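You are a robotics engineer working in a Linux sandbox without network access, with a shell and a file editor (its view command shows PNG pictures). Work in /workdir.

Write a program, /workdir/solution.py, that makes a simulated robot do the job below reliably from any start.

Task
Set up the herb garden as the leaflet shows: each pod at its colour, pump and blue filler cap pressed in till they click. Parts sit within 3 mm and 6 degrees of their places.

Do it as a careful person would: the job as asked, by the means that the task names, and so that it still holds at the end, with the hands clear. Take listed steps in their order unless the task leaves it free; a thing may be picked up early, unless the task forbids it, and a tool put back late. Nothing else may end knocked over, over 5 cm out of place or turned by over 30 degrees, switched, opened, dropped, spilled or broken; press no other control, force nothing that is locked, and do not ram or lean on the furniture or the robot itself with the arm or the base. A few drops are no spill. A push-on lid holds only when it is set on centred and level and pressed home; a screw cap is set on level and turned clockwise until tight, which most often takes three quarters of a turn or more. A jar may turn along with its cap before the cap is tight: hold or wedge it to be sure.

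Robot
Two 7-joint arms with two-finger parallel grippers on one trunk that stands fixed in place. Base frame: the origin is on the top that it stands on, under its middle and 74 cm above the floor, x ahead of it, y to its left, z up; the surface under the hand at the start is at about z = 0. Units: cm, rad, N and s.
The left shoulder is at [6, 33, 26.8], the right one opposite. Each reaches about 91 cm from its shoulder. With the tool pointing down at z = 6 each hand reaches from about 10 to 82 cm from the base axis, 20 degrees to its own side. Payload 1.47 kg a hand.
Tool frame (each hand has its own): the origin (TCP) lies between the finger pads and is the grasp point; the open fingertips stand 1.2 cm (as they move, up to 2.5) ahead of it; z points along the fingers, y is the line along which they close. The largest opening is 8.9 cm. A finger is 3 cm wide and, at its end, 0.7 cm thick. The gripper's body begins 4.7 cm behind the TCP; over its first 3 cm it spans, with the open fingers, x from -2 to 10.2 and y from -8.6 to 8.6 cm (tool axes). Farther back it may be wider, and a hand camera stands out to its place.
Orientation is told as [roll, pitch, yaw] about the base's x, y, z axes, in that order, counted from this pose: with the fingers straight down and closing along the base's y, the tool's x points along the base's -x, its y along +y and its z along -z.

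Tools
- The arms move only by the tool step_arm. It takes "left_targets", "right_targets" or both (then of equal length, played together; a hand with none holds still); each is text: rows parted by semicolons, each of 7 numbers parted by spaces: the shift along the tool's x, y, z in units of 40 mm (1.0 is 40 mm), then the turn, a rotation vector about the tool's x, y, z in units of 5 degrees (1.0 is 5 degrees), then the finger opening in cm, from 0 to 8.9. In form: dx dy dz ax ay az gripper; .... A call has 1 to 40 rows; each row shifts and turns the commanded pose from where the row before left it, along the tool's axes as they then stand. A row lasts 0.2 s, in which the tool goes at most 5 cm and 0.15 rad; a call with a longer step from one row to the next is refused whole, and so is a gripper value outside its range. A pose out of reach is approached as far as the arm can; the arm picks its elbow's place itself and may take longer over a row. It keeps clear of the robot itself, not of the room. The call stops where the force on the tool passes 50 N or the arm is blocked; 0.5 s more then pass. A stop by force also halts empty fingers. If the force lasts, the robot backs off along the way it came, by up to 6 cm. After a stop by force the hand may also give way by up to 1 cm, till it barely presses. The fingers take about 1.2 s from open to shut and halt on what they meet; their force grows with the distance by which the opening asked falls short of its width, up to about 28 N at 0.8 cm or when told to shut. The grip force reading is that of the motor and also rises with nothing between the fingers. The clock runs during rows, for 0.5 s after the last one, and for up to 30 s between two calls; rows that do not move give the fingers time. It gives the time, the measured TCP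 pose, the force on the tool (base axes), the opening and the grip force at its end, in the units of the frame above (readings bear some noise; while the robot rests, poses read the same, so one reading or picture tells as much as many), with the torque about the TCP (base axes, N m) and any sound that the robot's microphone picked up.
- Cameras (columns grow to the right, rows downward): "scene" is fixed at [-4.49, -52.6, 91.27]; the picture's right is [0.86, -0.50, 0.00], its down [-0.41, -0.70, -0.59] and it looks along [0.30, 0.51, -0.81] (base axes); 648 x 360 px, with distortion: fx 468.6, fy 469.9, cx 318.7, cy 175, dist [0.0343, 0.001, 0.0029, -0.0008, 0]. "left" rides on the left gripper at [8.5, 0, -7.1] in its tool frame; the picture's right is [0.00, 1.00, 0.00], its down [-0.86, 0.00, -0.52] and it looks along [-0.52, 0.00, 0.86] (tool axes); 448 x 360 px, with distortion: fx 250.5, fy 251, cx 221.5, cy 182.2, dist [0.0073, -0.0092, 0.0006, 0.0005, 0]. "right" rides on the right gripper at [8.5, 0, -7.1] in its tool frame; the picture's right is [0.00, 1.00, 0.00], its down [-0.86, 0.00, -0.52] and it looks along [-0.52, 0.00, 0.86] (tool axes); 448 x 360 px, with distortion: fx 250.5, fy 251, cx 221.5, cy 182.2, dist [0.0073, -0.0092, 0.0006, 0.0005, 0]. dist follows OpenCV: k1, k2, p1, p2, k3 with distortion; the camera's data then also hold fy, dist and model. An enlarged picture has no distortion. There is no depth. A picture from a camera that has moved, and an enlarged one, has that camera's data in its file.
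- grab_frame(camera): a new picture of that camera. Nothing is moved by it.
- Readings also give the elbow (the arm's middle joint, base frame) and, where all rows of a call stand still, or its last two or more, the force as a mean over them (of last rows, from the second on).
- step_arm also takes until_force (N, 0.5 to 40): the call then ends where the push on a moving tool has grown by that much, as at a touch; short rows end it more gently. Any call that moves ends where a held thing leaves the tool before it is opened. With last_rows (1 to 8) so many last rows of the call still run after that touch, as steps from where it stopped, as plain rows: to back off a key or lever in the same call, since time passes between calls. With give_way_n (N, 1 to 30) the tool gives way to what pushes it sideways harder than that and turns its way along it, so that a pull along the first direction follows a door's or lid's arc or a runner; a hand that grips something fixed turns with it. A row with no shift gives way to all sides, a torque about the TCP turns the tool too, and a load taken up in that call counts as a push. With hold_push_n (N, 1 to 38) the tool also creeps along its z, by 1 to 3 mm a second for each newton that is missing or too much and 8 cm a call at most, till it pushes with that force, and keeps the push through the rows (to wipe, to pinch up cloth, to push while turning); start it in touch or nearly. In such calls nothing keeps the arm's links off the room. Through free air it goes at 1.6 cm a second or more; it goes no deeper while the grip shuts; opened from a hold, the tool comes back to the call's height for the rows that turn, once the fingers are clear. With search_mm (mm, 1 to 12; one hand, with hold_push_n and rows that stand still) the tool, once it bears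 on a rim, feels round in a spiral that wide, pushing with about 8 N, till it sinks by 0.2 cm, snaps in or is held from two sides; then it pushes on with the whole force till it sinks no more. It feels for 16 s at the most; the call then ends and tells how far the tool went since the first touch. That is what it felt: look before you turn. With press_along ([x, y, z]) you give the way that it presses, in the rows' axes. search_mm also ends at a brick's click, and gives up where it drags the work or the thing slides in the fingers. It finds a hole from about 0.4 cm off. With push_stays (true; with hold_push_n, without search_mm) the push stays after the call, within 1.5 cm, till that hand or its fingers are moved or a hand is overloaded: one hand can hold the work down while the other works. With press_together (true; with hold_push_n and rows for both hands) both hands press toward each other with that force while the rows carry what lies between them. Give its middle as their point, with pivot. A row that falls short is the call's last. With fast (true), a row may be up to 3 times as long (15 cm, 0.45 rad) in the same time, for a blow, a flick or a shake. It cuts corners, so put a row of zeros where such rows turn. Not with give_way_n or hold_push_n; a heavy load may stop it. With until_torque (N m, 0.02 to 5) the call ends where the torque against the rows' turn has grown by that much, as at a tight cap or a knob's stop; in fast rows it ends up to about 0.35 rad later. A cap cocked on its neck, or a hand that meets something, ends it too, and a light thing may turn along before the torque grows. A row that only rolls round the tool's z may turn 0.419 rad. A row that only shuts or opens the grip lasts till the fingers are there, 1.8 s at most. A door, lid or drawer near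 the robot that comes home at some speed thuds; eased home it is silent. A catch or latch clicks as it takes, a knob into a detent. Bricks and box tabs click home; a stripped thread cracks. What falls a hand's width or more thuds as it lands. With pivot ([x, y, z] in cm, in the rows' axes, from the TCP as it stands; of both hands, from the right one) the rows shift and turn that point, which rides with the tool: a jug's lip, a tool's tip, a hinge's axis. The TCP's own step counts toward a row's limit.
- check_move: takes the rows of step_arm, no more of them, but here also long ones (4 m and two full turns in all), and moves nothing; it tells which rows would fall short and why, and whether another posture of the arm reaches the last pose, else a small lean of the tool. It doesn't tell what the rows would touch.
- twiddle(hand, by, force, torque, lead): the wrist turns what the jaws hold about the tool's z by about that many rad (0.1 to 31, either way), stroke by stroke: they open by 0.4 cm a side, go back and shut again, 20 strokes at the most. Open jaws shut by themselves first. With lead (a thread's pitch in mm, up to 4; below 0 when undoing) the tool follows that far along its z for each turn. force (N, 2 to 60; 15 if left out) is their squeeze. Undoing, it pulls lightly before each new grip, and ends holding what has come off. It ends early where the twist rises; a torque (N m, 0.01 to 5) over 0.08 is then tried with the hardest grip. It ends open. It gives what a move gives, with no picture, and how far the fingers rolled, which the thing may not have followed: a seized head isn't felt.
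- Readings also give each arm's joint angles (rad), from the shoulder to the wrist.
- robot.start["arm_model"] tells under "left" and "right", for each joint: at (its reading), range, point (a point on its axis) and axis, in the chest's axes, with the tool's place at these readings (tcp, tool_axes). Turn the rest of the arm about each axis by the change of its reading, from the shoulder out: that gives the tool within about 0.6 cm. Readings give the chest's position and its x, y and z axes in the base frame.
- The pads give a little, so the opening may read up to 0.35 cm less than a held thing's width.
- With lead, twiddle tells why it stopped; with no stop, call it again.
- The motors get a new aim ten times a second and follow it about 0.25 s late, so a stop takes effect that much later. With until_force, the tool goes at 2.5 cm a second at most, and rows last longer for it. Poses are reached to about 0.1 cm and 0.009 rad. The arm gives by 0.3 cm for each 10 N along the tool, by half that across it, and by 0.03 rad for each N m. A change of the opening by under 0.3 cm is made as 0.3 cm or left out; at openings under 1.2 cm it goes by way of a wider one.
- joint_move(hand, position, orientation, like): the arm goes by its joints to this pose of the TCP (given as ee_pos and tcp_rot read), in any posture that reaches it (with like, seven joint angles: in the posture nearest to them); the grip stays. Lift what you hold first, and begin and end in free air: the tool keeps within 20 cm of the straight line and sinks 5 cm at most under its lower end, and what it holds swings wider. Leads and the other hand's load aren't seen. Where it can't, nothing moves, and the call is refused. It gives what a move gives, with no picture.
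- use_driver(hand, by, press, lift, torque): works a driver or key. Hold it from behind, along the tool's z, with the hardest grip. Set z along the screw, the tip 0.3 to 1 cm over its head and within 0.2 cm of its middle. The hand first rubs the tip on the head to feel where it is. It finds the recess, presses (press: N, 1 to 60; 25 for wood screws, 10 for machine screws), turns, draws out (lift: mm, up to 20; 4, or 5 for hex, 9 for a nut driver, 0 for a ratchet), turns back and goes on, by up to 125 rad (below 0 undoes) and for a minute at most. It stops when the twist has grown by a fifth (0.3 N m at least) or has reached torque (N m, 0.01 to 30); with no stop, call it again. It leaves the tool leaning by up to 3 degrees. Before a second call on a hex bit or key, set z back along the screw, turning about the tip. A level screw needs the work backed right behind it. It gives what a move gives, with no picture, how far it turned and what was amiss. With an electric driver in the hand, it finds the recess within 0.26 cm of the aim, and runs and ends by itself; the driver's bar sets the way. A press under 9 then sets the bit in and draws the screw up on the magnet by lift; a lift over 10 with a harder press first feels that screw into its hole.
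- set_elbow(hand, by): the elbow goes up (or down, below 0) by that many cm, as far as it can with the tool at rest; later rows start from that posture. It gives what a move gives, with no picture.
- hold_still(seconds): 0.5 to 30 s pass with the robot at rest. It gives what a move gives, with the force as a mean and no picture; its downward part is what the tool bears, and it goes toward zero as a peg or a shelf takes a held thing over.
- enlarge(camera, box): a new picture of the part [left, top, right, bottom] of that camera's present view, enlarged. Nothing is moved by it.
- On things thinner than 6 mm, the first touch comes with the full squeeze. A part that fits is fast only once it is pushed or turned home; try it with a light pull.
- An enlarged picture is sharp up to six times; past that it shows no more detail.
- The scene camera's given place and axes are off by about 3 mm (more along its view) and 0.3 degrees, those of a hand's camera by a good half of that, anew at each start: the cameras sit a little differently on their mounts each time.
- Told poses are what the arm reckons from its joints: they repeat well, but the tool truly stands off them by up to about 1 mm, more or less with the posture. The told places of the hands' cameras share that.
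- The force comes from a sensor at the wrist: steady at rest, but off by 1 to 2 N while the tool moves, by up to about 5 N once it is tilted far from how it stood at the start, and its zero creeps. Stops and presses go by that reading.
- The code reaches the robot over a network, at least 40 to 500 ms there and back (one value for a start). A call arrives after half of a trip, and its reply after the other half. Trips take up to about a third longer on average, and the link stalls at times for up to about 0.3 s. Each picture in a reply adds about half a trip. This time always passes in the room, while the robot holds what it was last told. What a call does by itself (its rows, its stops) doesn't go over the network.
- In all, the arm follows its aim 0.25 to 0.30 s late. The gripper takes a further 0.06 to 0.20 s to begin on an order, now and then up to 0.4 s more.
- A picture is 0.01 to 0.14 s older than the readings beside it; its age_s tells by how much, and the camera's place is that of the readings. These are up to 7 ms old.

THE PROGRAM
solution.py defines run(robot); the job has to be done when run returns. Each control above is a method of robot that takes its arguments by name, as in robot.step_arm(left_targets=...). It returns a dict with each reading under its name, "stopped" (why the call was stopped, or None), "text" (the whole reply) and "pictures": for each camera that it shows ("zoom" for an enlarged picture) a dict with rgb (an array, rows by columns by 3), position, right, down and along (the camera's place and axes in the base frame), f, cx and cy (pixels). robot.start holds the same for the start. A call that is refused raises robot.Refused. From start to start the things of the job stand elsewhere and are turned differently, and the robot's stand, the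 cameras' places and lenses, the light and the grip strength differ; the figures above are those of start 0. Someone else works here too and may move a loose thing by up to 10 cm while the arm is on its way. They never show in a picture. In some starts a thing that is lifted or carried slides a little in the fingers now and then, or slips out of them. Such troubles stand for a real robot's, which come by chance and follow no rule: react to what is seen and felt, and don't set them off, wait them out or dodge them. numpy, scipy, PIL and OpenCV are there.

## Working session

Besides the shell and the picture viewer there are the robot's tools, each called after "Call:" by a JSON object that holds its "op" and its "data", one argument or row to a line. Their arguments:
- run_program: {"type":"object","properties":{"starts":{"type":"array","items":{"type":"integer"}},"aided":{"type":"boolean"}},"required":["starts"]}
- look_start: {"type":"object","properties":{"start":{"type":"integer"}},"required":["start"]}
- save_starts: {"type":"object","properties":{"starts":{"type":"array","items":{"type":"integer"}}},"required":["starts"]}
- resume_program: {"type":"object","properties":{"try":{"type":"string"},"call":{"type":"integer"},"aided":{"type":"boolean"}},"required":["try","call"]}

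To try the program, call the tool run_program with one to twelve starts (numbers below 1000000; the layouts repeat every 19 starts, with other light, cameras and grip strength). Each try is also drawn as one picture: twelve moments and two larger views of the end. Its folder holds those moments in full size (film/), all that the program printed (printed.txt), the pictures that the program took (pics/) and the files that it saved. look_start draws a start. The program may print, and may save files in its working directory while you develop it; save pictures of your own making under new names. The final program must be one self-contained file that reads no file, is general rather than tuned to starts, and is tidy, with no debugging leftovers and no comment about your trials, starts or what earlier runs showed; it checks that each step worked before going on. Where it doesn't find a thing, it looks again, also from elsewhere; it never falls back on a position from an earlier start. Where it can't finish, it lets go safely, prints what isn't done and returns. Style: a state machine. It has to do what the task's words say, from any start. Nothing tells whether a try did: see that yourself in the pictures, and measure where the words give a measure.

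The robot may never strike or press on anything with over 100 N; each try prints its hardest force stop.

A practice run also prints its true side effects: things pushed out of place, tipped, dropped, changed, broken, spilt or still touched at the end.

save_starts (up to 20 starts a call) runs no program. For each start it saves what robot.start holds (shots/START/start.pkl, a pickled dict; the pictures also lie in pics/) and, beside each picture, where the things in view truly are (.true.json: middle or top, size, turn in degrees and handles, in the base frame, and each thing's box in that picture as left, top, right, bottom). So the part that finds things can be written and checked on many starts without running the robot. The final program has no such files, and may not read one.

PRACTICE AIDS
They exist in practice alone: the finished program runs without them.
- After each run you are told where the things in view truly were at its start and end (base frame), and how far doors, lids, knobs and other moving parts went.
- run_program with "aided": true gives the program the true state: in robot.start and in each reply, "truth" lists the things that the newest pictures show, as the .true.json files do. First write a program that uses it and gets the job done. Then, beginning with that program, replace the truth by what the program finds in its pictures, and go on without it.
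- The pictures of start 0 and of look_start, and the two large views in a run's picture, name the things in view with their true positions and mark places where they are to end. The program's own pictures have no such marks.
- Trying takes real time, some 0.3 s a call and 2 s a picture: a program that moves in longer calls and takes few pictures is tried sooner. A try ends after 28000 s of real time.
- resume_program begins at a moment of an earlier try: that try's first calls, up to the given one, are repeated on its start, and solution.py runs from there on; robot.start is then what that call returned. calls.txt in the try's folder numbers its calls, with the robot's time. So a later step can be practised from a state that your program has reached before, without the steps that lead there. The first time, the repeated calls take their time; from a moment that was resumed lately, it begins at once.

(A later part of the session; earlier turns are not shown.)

View /tmp/a.png

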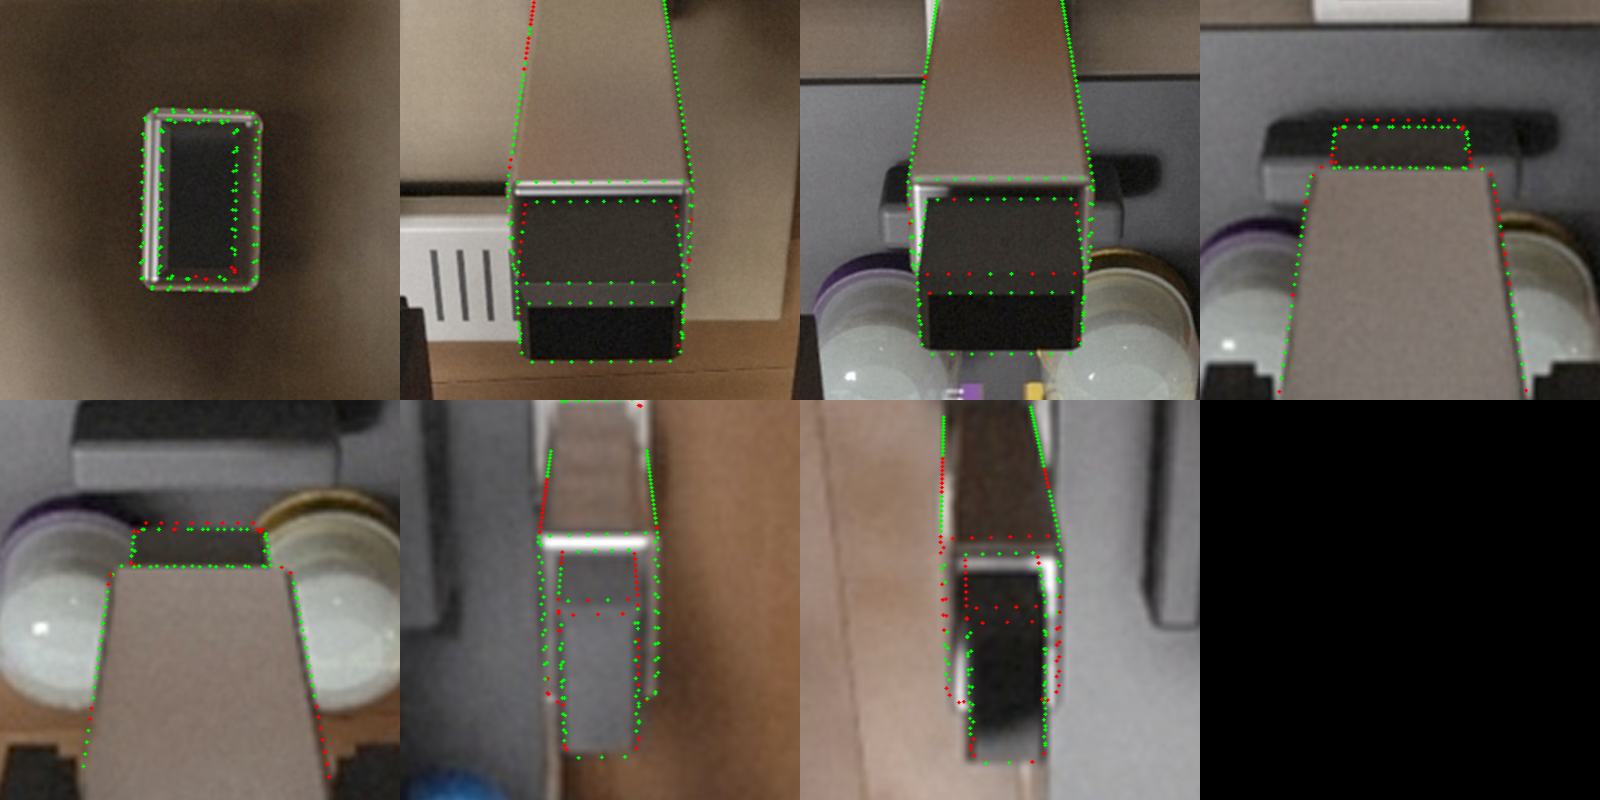

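```bash
cd /workdir/dev; wc -l src/*.py z_dev.py; cat src/a_geom.py src/b_arm.py src/c_shapes.py
```

```text
   83 src/a_geom.py
  110 src/b_arm.py
  315 src/c_shapes.py
  292 src/d_vision.py
  307 src/e_things.py
  220 src/f_plan.py
  313 src/g_job.py
   99 z_dev.py
 1739 total
import collections
import enum
import functools
import heapq
import itertools

import cv2
import numpy as np
from scipy.spatial.transform import Rotation


# ---------------------------------------------------------------- geometry

UP = np.array([0.0, 0.0, 1.0])
TOOL_DOWN = np.diag([-1.0, 1.0, -1.0])


def unit(v):
    return v / np.maximum(np.linalg.norm(v, axis=-1, keepdims=True), 1e-9)


def wrap(angle):
    return (angle + np.pi) % (2 * np.pi) - np.pi


def turn(vector):
    return Rotation.from_rotvec(vector).as_matrix()


def turn_vector(matrix):
    return Rotation.from_matrix(matrix).as_rotvec()


def turn_between(a, b):
    """The smallest rotation that takes direction a to direction b."""
    axis = np.cross(a, b)
    return turn(unit(axis) * np.arctan2(np.linalg.norm(axis), a @ b))


def frame(position=(0, 0, 0), axes=np.eye(3)):
    pose = np.eye(4)
    pose[:3, :3], pose[:3, 3] = axes, position
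    return pose


def upright(position, yaw=0.0):
    return frame(position, turn(UP * yaw))


def shifted(pose, shift):
    return frame(shift) @ pose


def carry(pose, points):
    return np.asarray(points, float) @ pose[:3, :3].T + pose[:3, 3]


inverse = np.linalg.inv


def split(axes):
    """Yaw and lean (a level rotation vector, applied after the yaw) of a frame."""
    lean = turn_between(UP, axes[:, 2])
    level = lean.T @ axes
    return np.arctan2(level[1, 0], level[0, 0]), turn_vector(lean)


def tilt_of(pose):
    return np.arccos(np.clip(pose[2, 2], -1, 1))


def tool_axes(yaw, pitch=0.0, roll=0.0):
    """Axes of a downward tool; a positive pitch lifts its camera's side."""
    return Rotation.from_euler("xyz", [roll, pitch, yaw]).as_matrix() @ TOOL_DOWN


def apart(a, b):
    """The distance and the angle between two poses."""
    return np.linalg.norm(a[:3, 3] - b[:3, 3]), np.arccos(np.clip(((a[:3, :3] * b[:3, :3]).sum() - 1) / 2, -1, 1))


def levelled(pose):
    return upright(pose[:3, 3], split(pose[:3, :3])[0])


# ---------------------------------------------------------------- the arms

OPEN = 8.9
TOUCH = 5.0


class Trouble(Exception):
    """A step did not go as planned; it may be tried again."""


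class Arm:
    """Moves one hand along straight lines and keeps its last readings."""

    def __init__(self, robot, side):
        self.robot, self.side = robot, side
        self.base = np.array(robot.start["arm_model"][side]["point"][0]) * [1, 1, 0]
        self.outward = np.sign(self.base[1])
        self.opening = OPEN
        self.read(robot.start)

    def read(self, reply):
        self.reply = reply
        self.pose = frame(reply[self.side + "_ee_pos"], tool_axes(*reply[self.side + "_tcp_rot"][::-1]))
        self.gap = reply[self.side + "_finger_gap"]
        self.force = np.array(reply[self.side + "_force"])
        self.wrist = reply[self.side + "_joint angles"][6]
        return reply

    def bearing(self, position):
        x, y = (position - self.base)[:2]
        return np.arctan2(y, x)

    def twist(self, pose):
        """The wrist's turn at a pose: 0 with the camera pointing away from the arm's base."""
        yaw, _ = split(pose[:3, :3] @ TOOL_DOWN)
        return wrap(yaw - self.bearing(carry(pose, [0, 0, -24])) - np.pi)

    def swing(self, start, goal):
        """Poses from start to goal that go round the arm's base and turn the hand the way its wrist allows."""
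        (yaw0, lean0), (yaw1, lean1) = split(start[:3, :3] @ TOOL_DOWN), split(goal[:3, :3] @ TOOL_DOWN)
        polar0, polar1 = (np.array([np.linalg.norm((pose[:3, 3] - self.base)[:2]), self.bearing(pose[:3, 3]), pose[2, 3]])
                          for pose in (start, goal))
        twist = self.twist(start)
        if np.allclose(start[:3, :3], self.pose[:3, :3], atol=0.3):
            twist = self.outward * self.wrist + wrap(twist - self.outward * self.wrist)
        sweep = self.twist(goal) - twist + polar1[1] - polar0[1]
        sweep += wrap(yaw1 - yaw0 - sweep)
        count = int(max(abs(sweep) / 0.5, np.linalg.norm(lean1 - lean0) / 0.4, apart(start, goal)[0] / 7)) + 1
        way = []
        for share in np.arange(1, count + 1) / count:
            radius, bearing, z = polar0 + share * (polar1 - polar0)
            way.append(frame(self.base + [radius * np.cos(bearing), radius * np.sin(bearing), z],
                             turn(lean0 + share * (lean1 - lean0)) @ tool_axes(yaw0 + share * sweep)))
        return way

    def rows(self, way, stride, angle):
        rows, here = [], self.pose
        for goal in way:
            shift, spin = goal[:3, 3] - here[:3, 3], turn_vector(here[:3, :3].T @ goal[:3, :3])
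            count = int(max(np.linalg.norm(shift) / stride, np.linalg.norm(spin) / angle)) + 1
            for k in range(count):
                axes = here[:3, :3] @ turn(spin * k / count)
                row = [*(axes.T @ shift / count / 4), *(np.degrees(spin) / count / 5), self.opening]
                rows.append(" ".join(f"{v:.5f}" for v in row))
            here = goal
        return rows

    def send(self, rows, **options):
        for k in range(0, len(rows), 40):
            reply = self.read(self.robot.step_arm(**{self.side + "_targets": ";".join(rows[k:k + 40])}, **options))
            if reply["stopped"]:
                break
        return reply

    def reaches(self, way):
        try:
            reply = self.robot.check_move(**{self.side + "_targets": ";".join(self.rows(way, 200, 3))})
        except self.robot.Refused:
            return False
        return "fall short" not in reply["text"]

    def follow(self, way, stride=4.0, **options):
        return self.send(self.rows(way, stride, 0.14), **options)

    def go(self, way, stride=4.0, **options):
        """Follow a way that has to be free."""
        stopped = self.follow(way, stride, **options)["stopped"]
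        distance, angle = apart(self.pose, way[-1])
        if stopped or distance > 1.5 or angle > 0.08:
            raise Trouble(f"the {self.side} hand did not get through ({stopped or 'out of reach'})")

    def feel_way(self, pose):
        """Go to a pose among the things: slowly, stopping at a touch, and closely."""
        self.go([pose], 0.5, until_force=TOUCH)
        self.correct(pose)

    def correct(self, pose):
        for _ in range(2):
            distance, angle = apart(self.pose, pose)
            if distance > 0.08 or angle > 0.006:
                self.go([pose])

    def rest(self, count=1):
        return [f"0 0 0 0 0 0 {self.opening:.3f}"] * count

    def set_opening(self, opening):
        self.opening = float(np.clip(opening, 0, OPEN))
        return self.send(self.rest())


# ---------------------------------------------------------------- shapes of the things

MOST_PLANES = 14


def span(half, middle=0.0):
    return middle - half, middle + half


def grid(xs, ys, zs):
    return np.stack(np.meshgrid(xs, ys, zs, indexing="ij"), 3).reshape(-1, 3).astype(float)


def spaced(a, b, step):
    count = max(int(np.linalg.norm(np.subtract(b, a)) / step), 2)
    return np.linspace(a, b, 2 * count + 1)[1::2]


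def circle(radius, z, count, centre=(0, 0)):
    angles = np.arange(count) * 2 * np.pi / count
    return np.stack([centre[0] + radius * np.cos(angles), centre[1] + radius * np.sin(angles), np.full(count, z)], 1)


def corners(points):
    return grid(*zip(points.min(0), points.max(0)))


def heights(planes, points):
    """How far the points are outside the solids' faces: an array of faces by solids by points."""
    faces = planes.transpose(1, 0, 2).reshape(-1, 4).astype(np.float32)
    return (faces[:, :3] @ points.T.astype(np.float32) + faces[:, 3:]).reshape(MOST_PLANES, len(planes), len(points))


class Shape:
    """A thing as convex solids, with the edges and the colours that a camera sees on it."""

    def __init__(self, step=0.3, clear=False):
        self.step, self.clear = step, clear
        self.planes = np.zeros((0, MOST_PLANES, 4))
        self.skin = np.zeros((0, 3))
        self.hulls = []
        self.points, self.tangents = np.zeros((0, 3)), np.zeros((0, 3))
        self.patches = {}

    def solid(self, planes, skin, hull):
        padding = np.tile(planes[-1], (MOST_PLANES - len(planes), 1))
        self.planes = np.concatenate([self.planes, [np.vstack([planes, padding])]])
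        self.skin = np.vstack([self.skin, skin])
        if hull is not None:
            self.hulls.append(hull)
        return self

    def box(self, xs, ys, zs, bevel=0.0, outline=True):
        low, high = np.array([xs, ys, zs], float).T
        planes = np.vstack([np.c_[np.eye(3), -high], np.c_[-np.eye(3), low]])
        counts = np.ceil((high - low) / (2.5 * self.step)).astype(int) + 1
        points = grid(*map(np.linspace, low, high, counts))
        skin = points[(np.isclose(points, low) | np.isclose(points, high)).any(1)]
        signs = np.array(list(itertools.product((-1, 1), repeat=3)))
        ball = unit(np.array([p for p in itertools.product((0, 1), repeat=3) if any(p)], float))
        hull = (low + high) / 2 + signs[:, None] * ((high - low) / 2 - bevel + bevel * ball)
        return self.solid(planes, skin, hull.reshape(-1, 3) if outline else None)

    def turned(self, profile, centre=(0, 0), outline=True):
        """A convex solid of revolution through the (radius, z) pairs of the profile."""
        radii, heights = np.array(profile, float).T
        slope = (radii[-1] - radii[0]) / (heights[-1] - heights[0]) if len(profile) == 2 else 0.0
        foot = radii[0] if len(profile) == 2 else radii.max()
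        sides = circle(1, -slope, MOST_PLANES - 2)
        offsets = slope * heights[0] - 0.97 * foot - sides[:, :2] @ centre
        planes = np.vstack([np.c_[sides, offsets], [0, 0, 1, -heights[-1]], [0, 0, -1, heights[0]]])
        skin = [circle(np.interp(z, heights, radii), z, 16, centre) for z in np.linspace(heights[0], heights[-1], 4)]
        hull = np.vstack([circle(r, z, 36, centre) for r, z in profile])
        return self.solid(planes, np.vstack(skin), hull if outline else None)

    def edge(self, points, tangents):
        self.points = np.vstack([self.points, points])
        self.tangents = np.vstack([self.tangents, unit(np.broadcast_to(tangents, np.shape(points)))])
        return self

    def line(self, a, b, step=None):
        return self.edge(spaced(a, b, step or self.step), np.subtract(b, a))

    def rectangle(self, xs, ys, z, step=None):
        corners = [(xs[0], ys[0], z), (xs[1], ys[0], z), (xs[1], ys[1], z), (xs[0], ys[1], z)]
        for a, b in zip(corners, corners[1:] + corners[:1]):
            self.line(a, b, step)
        return self

    def ring(self, radius, z, centre=(0, 0), step=None):
        count = max(int(2 * np.pi * radius / (step or self.step)), 8)
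        return self.edge(circle(radius, z, count, centre), np.cross(UP, circle(1, 0, count)))

    def patch(self, colour, points):
        self.patches[colour] = np.vstack([self.patches.get(colour, np.zeros((0, 3))), points])
        return self

    def fill(self, other, pose=np.eye(4)):
        """Take in the solids of another shape."""
        self.planes = np.concatenate([self.planes, other.planes @ inverse(pose)])
        return self

    def add(self, other, pose=np.eye(4)):
        self.fill(other, pose)
        self.skin = np.vstack([self.skin, carry(pose, other.skin)])
        self.hulls += [carry(pose, hull) for hull in other.hulls]
        self.edge(carry(pose, other.points), other.tangents @ pose[:3, :3].T)
        for colour, points in other.patches.items():
            self.patch(colour, carry(pose, points))
        return self

    def near(self, points, reach):
        """The solids that may come within reach of what the points enclose."""
        return self.planes[heights(self.planes, points).min(2).max(0) < reach]

    def distances(self, points, reach):
        """How near the points come to each solid that is within reach; below 0 inside it."""
        gaps = heights(self.near(corners(points), reach), points).max(0).min(1)
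        return gaps[gaps < reach]

    def hides(self, points, eye, margin):
        """Which points the solids, grown by the margin, hide from the eye."""
        if self.clear or not len(self.planes) or not len(points):
            return np.zeros(len(points), bool)
        planes = self.near(np.vstack([corners(points), eye]), margin) if len(self.planes) > 8 else self.planes
        start = heights(planes, points) - margin
        slope = heights(planes, eye[None]) - margin - start
        crossing = -start / np.where(slope == 0, 1e-9, slope)
        enters = np.where(slope < 0, crossing, 0).max(0, initial=0)
        leaves = np.where(slope >= 0, crossing, 1).min(0, initial=1)
        return (enters < leaves).any(0)


BOARD_TOP = 0.8
TANK_TOP = 7.2
SEAT = (0.0, 1.8, 0.7)
PUMP_TOP = 4.05
SOCKET_Y = 6.2
TENON = 2.4
POST_LENGTH = 14.4
DECK_TOP = 0.4
HOLES = {"green": (-8.7, -1.6), "purple": (-2.9, -1.6), "yellow": (2.9, -1.6), "red": (8.7, -1.6)}
FILLER = (8.7, 2.7)
HANDLE_Y = 2.4
BASKET = 2.7
FLANGE_TOP = 3.66
PLUG = 0.58
LAMP_Y = -7.8
POST_HOLDER = (8.1, -2.5, BOARD_TOP)
HOOD_TO_BOARD = (0, 2.8, 0)
DECK_TO_BOARD = (0, -8.0, 0)
POD_HOLDERS = (-10.5, -4.9, 0.7, 6.3)
POD_ROW = 7.5
LEAFLET_LEAN = frame([0, 0, 0.6], turn(UP * -np.pi / 2) @ turn([np.radians(60), 0, 0]))


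def tank_shape():
    """Origin under the middle of the trough; the post's socket is toward +y."""
    shape = Shape(0.8)
    for side in (-1, 1):
        shape.box(span(12), span(0.2, side * 4.8), (0, TANK_TOP), outline=False)
        shape.box(span(0.2, side * 11.8), span(5), (0, TANK_TOP), outline=False)
    shape.box(span(12), span(5), (0, 0.4), outline=False)
    shape.box(span(1.7), span(1.2, SOCKET_Y), (0, TANK_TOP), outline=False)
    shape.hulls.append(Shape().box(span(12), span(5), (0, TANK_TOP), bevel=0.1).hulls[0])
    shape.rectangle(span(12), span(5), TANK_TOP).rectangle(span(11.62), span(4.62), TANK_TOP)
    shape.rectangle(span(1.7), span(1.2, SOCKET_Y), TANK_TOP, 0.3)
    shape.rectangle(span(1.14), span(0.64, SOCKET_Y), TANK_TOP, 0.2)
    shape.rectangle(span(2.45), span(1.85, SEAT[1]), 1.1, 0.4).rectangle(span(2.05), span(1.45, SEAT[1]), 1.1, 0.4)
    shape.patch("white", grid(np.linspace(-11, 11, 8), (-4.8, 4.8), TANK_TOP))
    return shape.patch("white", grid((-1.4, -0.5, 0.5, 1.4), (5.3, 7.1), TANK_TOP))


def pump_shape():
    shape = Shape().box(span(2), span(1.4), (0, PUMP_TOP), outline=False)
    shape.rectangle(span(2), span(1.4), 0).rectangle(span(2), span(1.4), PUMP_TOP)
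    shape.turned([(0.28, PUMP_TOP), (0.28, 5.2)]).ring(0.5, 4.25, step=0.2)
    for x, y, _ in grid((-2, 2), (-1.4, 1.4), 0):
        shape.line((x, y, 0), (x, y, PUMP_TOP))
    for x, y, _ in grid(np.add.outer(np.linspace(-1.2, 1.2, 7), (-0.08, 0.08)).ravel(), (-1.4, 1.4), 0):
        shape.line((x, y, 1.2), (x, y, 3.0), 0.9)
    shape.patch("grey", grid((-1.6, 0, 1.6), (-1.41, 1.41), (0.5, 3.6)))
    shape.patch("grey", grid((-2.01, 2.01), (-0.8, 0.8), (0.8, 2.2, 3.6)))
    shape.patch("grey", grid((-1.5, 1.5), (-0.8, 0.8), (-0.01, PUMP_TOP + 0.01)))
    return shape.patch("blue", np.vstack([circle(0.29, 4.5, 6), circle(0.29, 4.9, 6), circle(0.4, 4.26, 6)]))


def deck_shape():
    """Origin on the underside of the plate, where it meets the tank's rim."""
    shape = Shape(0.6).box(span(12), span(5), (0, DECK_TOP))
    shape.box(span(11.5), span(4.5), (-0.7, 0), outline=False)
    shape.box(span(2.8), span(0.6, HANDLE_Y), (DECK_TOP, 2.8), outline=False)
    shape.ring(1.0, DECK_TOP, FILLER, 0.3)
    for colour, (x, y) in HOLES.items():
        shape.ring(2.08, DECK_TOP, (x, y), 0.4).ring(1.63, DECK_TOP, (x, y), 0.4)
        shape.rectangle(span(2.3, x), (-4.92, -3.76), DECK_TOP)
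        shape.patch(colour, circle(1.83, DECK_TOP, 10, (x, y)))
    return shape.patch("grey", grid((-11, -8, -5, 5, 6.5, 11), (1.5, 4.2), DECK_TOP))


def pod_shape(colour):
    shape = Shape().turned([(1.06, 0), (1.55, BASKET)]).turned([(2, BASKET), (2, FLANGE_TOP)]).ring(2, FLANGE_TOP)
    shape.turned([(1.46, FLANGE_TOP), (1.46, 4.3)]).ring(1.46, 4.3).ring(1.23, 4.3)
    return shape.patch(colour, np.vstack([circle(1.8, 3.71, 12), circle(1.38, 4.31, 8), circle(2.0, 3.2, 12)]))


def cone_shape():
    shape = Shape().turned([(0.75, 0), (1.16, 4.6)]).ring(0.24, 4.6).ring(1.16, 4.6)
    return shape.patch("peat", np.vstack([circle(0.75, 4.61, 10), circle(1.12, 3.6, 8), circle(0.98, 1.8, 8)]))


def dome_shape():
    shape = Shape(clear=True).turned([(1.97, 0), (1.97, 1.8), (1.67, 2.5), (1.15, 2.9), (0.3, 3.0)])
    shape.ring(1.74, 0, step=0.5).ring(1.8, 2.27, step=0.5)
    return shape.patch("glass", np.vstack([circle(1.2, 2.7, 10), circle(0.6, 2.2, 6), circle(1.2, 1.2, 10)]))


def cap_shape():
    shape = Shape(0.2).turned([(0.94, 0), (0.94, PLUG)]).turned([(1.41, PLUG), (1.41, 1.8), (1.35, 1.92)]).ring(1.36, 1.92, step=0.4)
    return shape.patch("blue", np.vstack([circle(0.8, 1.93, 8), circle(1.42, 1.3, 12), circle(0.6, -0.01, 6)]))


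def post_shape():
    shoulder = POST_LENGTH - TENON
    shape = Shape(0.4).box(span(1.4), span(0.9), (TENON, shoulder), bevel=0.1)
    shape.box(span(1.1), span(0.6), (0, TENON)).box(span(1.1), span(0.6), (shoulder, POST_LENGTH))
    shape.rectangle(span(1.4), span(0.9), shoulder)
    shape.patch("grey", grid((-0.6, 0.6), (-0.61, 0.61), (1.2, POST_LENGTH - 1.2)))
    return shape.patch("grey", grid((-0.6, 0, 0.6), 0, POST_LENGTH + 0.01))


def hood_shape():
    """Origin under the middle of its socket; the lamp lies toward -y."""
    shape = Shape(0.5).box(span(10), span(2, LAMP_Y), (0, 1.5), bevel=0.35)
    shape.box(span(1.3), (LAMP_Y + 1.9, -1.1), (0, 1.6), bevel=0.15).box(span(1.7), span(1.2), (0, 2.9), bevel=0.1)
    for x in np.multiply.outer((-1, 1), np.add.outer(3.5 + 0.7 * np.arange(8), (-0.1, 0.1))).ravel():
        shape.line((x, LAMP_Y - 1.2, 1.5), (x, LAMP_Y + 1.2, 1.5), 1.2)
    shape.rectangle(span(1.65), span(1.15), 2.9, 0.4)
    shape.patch("white", grid((-9.3, -2, 0, 2, 9.3), (LAMP_Y - 1, LAMP_Y + 1), 1.51))
    return shape.patch("white", np.vstack([grid(0, (-5, -3), 1.61), grid((-1, 1), 0, 2.91)]))


def pod_board_shape():
    """The board with the holders for the pods, the cones and the cap."""
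    shape = Shape(1.0).box(span(13.45), span(11.45), (0, BOARD_TOP))
    holders = [((x, y), radius, top) for x in POD_HOLDERS for y, radius, top in ((POD_ROW, 1.95, 3.6), (0, 1.35, 2.4))]
    for centre, radius, top in holders + [((11, -3.8), 1.35, 1.5)]:
        shape.turned([(radius, BOARD_TOP), (radius, top)], centre, outline=False).ring(radius - 0.4, top, centre, 0.5)
    return shape.patch("board", grid(np.linspace(-12.6, 12.6, 7), (-10.6, -3.5, 3.5, 10.6), BOARD_TOP))


def lamp_board_shape():
    """The board with the rests for the deck and the hood, and the holder for the post."""
    shape = Shape(1.0).box(span(13.45), span(13.45), (0, BOARD_TOP))
    shape.box(span(1.7, POST_HOLDER[0]), span(1.2, POST_HOLDER[1]), (BOARD_TOP, 3.2))
    for x in (-5.8, 5.8):
        shape.box(span(0.4, x), (4.5, 11.5), (BOARD_TOP, 1.7), outline=False)
        shape.box(span(0.4, x * 1.17), (-13, -8.2), (BOARD_TOP, 1.5), outline=False)
    return shape.patch("board", grid((-12.6, 12.6), np.linspace(-12.6, 12.6, 7), BOARD_TOP))


def leaflet_shape():
    """Origin under the middle of its lower edge; it leans back toward +x."""
    sheet = Shape(1.5).box(span(21), (0, 29.7), (-0.5, 0), outline=False).rectangle(span(21), (0, 29.7), 0)
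    for y in (9.5, 18.3):
        sheet.line((-20, y, 0), (20, y, 0))
    sheet.patch("white", np.vstack([grid(np.linspace(-20.5, 20.5, 12), (0.4, 9), 0), grid((-20.5, 20.5), (3, 6, 12, 15), 0)]))
    return Shape(1.5).add(sheet, LEAFLET_LEAN).box((8, 16), span(21), (0, 13), outline=False)


def stand_shape(bases):
    """The robot's own feet: those of its arms and that of the camera mast between them."""
    shape = Shape(1.0).box((-15, 7), span(5.5), (0, 24), outline=False)
    for base in bases:
        shape.turned([(6.6, 0), (6.6, 1.5)], base[:2], outline=False).turned([(4.8, 0), (4.8, 30)], base[:2], outline=False)
    return shape


def finger_outline(gap, pivot):
    """The edges of the open fingers that the hand's camera sees against the table."""
    shape = Shape(0.1)
    shape.skin = pivot[None]
    for line in (((1.066, -0.009, 1.075), (-0.934, -0.009, 1.075)), ((-1.335, -0.007, 0.62), (-1.335, -0.007, -2.38)),
                 ((1.538, 0.3, 1.144), (1.538, 0.6, 1.144)), ((1.534, 0.8, 0.91), (1.534, 0.8, 0.21)),
                 ((1.635, 0.81, -0.98), (1.635, 0.81, -2.28))):
        for side in (-1, 1):
            ends = np.add(line, [0, gap / 2, 0]) * [1, side, 1]
            shape.line(*ends, min(0.1, np.linalg.norm(ends[1] - ends[0]) / 8))
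    return shape


def finger_tip(gap):
    """How far the fingertips stand ahead of the TCP; the linkage draws them back as it opens."""
    return np.interp(gap, (0, 2, 4, 6, 7.5, 8.9), (2.5, 2.55, 2.45, 2.15, 1.75, 1.2))


@functools.cache
def fingers_shape(gap):
    shape, tip = Shape(0.2), finger_tip(gap)
    for side in (-1, 1):
        for half_width, inner, outer, low, high in ((1.5, 0, 0.7, 3.7, 0), (1.5, 0.7, 1.4, 5, 1.1),
                                                    (1.3, 0, 2.2, 6, 4), (0.8, 0, 4.6, 8.5, 5.5)):
            ys = sorted((side * (gap / 2 + inner), side * (gap / 2 + outer)))
            shape.box(span(half_width), ys, (tip - low, tip - high), outline=False)
    return shape


@functools.cache
def hand_skin(gap):
    """Points on the fingers, the gripper's body, its camera and the wrist, in the tool's frame."""
    body = Shape(0.45).box(span(2.7), span(5.6), (-9, -4.4)).box(span(4.1), span(5.6), (-15.5, -8.7))
    body.box((7.2, 11), span(1.8), (-10, -6)).box((3, 8), span(1), (-13, -8.6)).turned([(5.8, -30), (5.8, -15.5)])
    return np.vstack([fingers_shape(gap).skin, body.skin])
```

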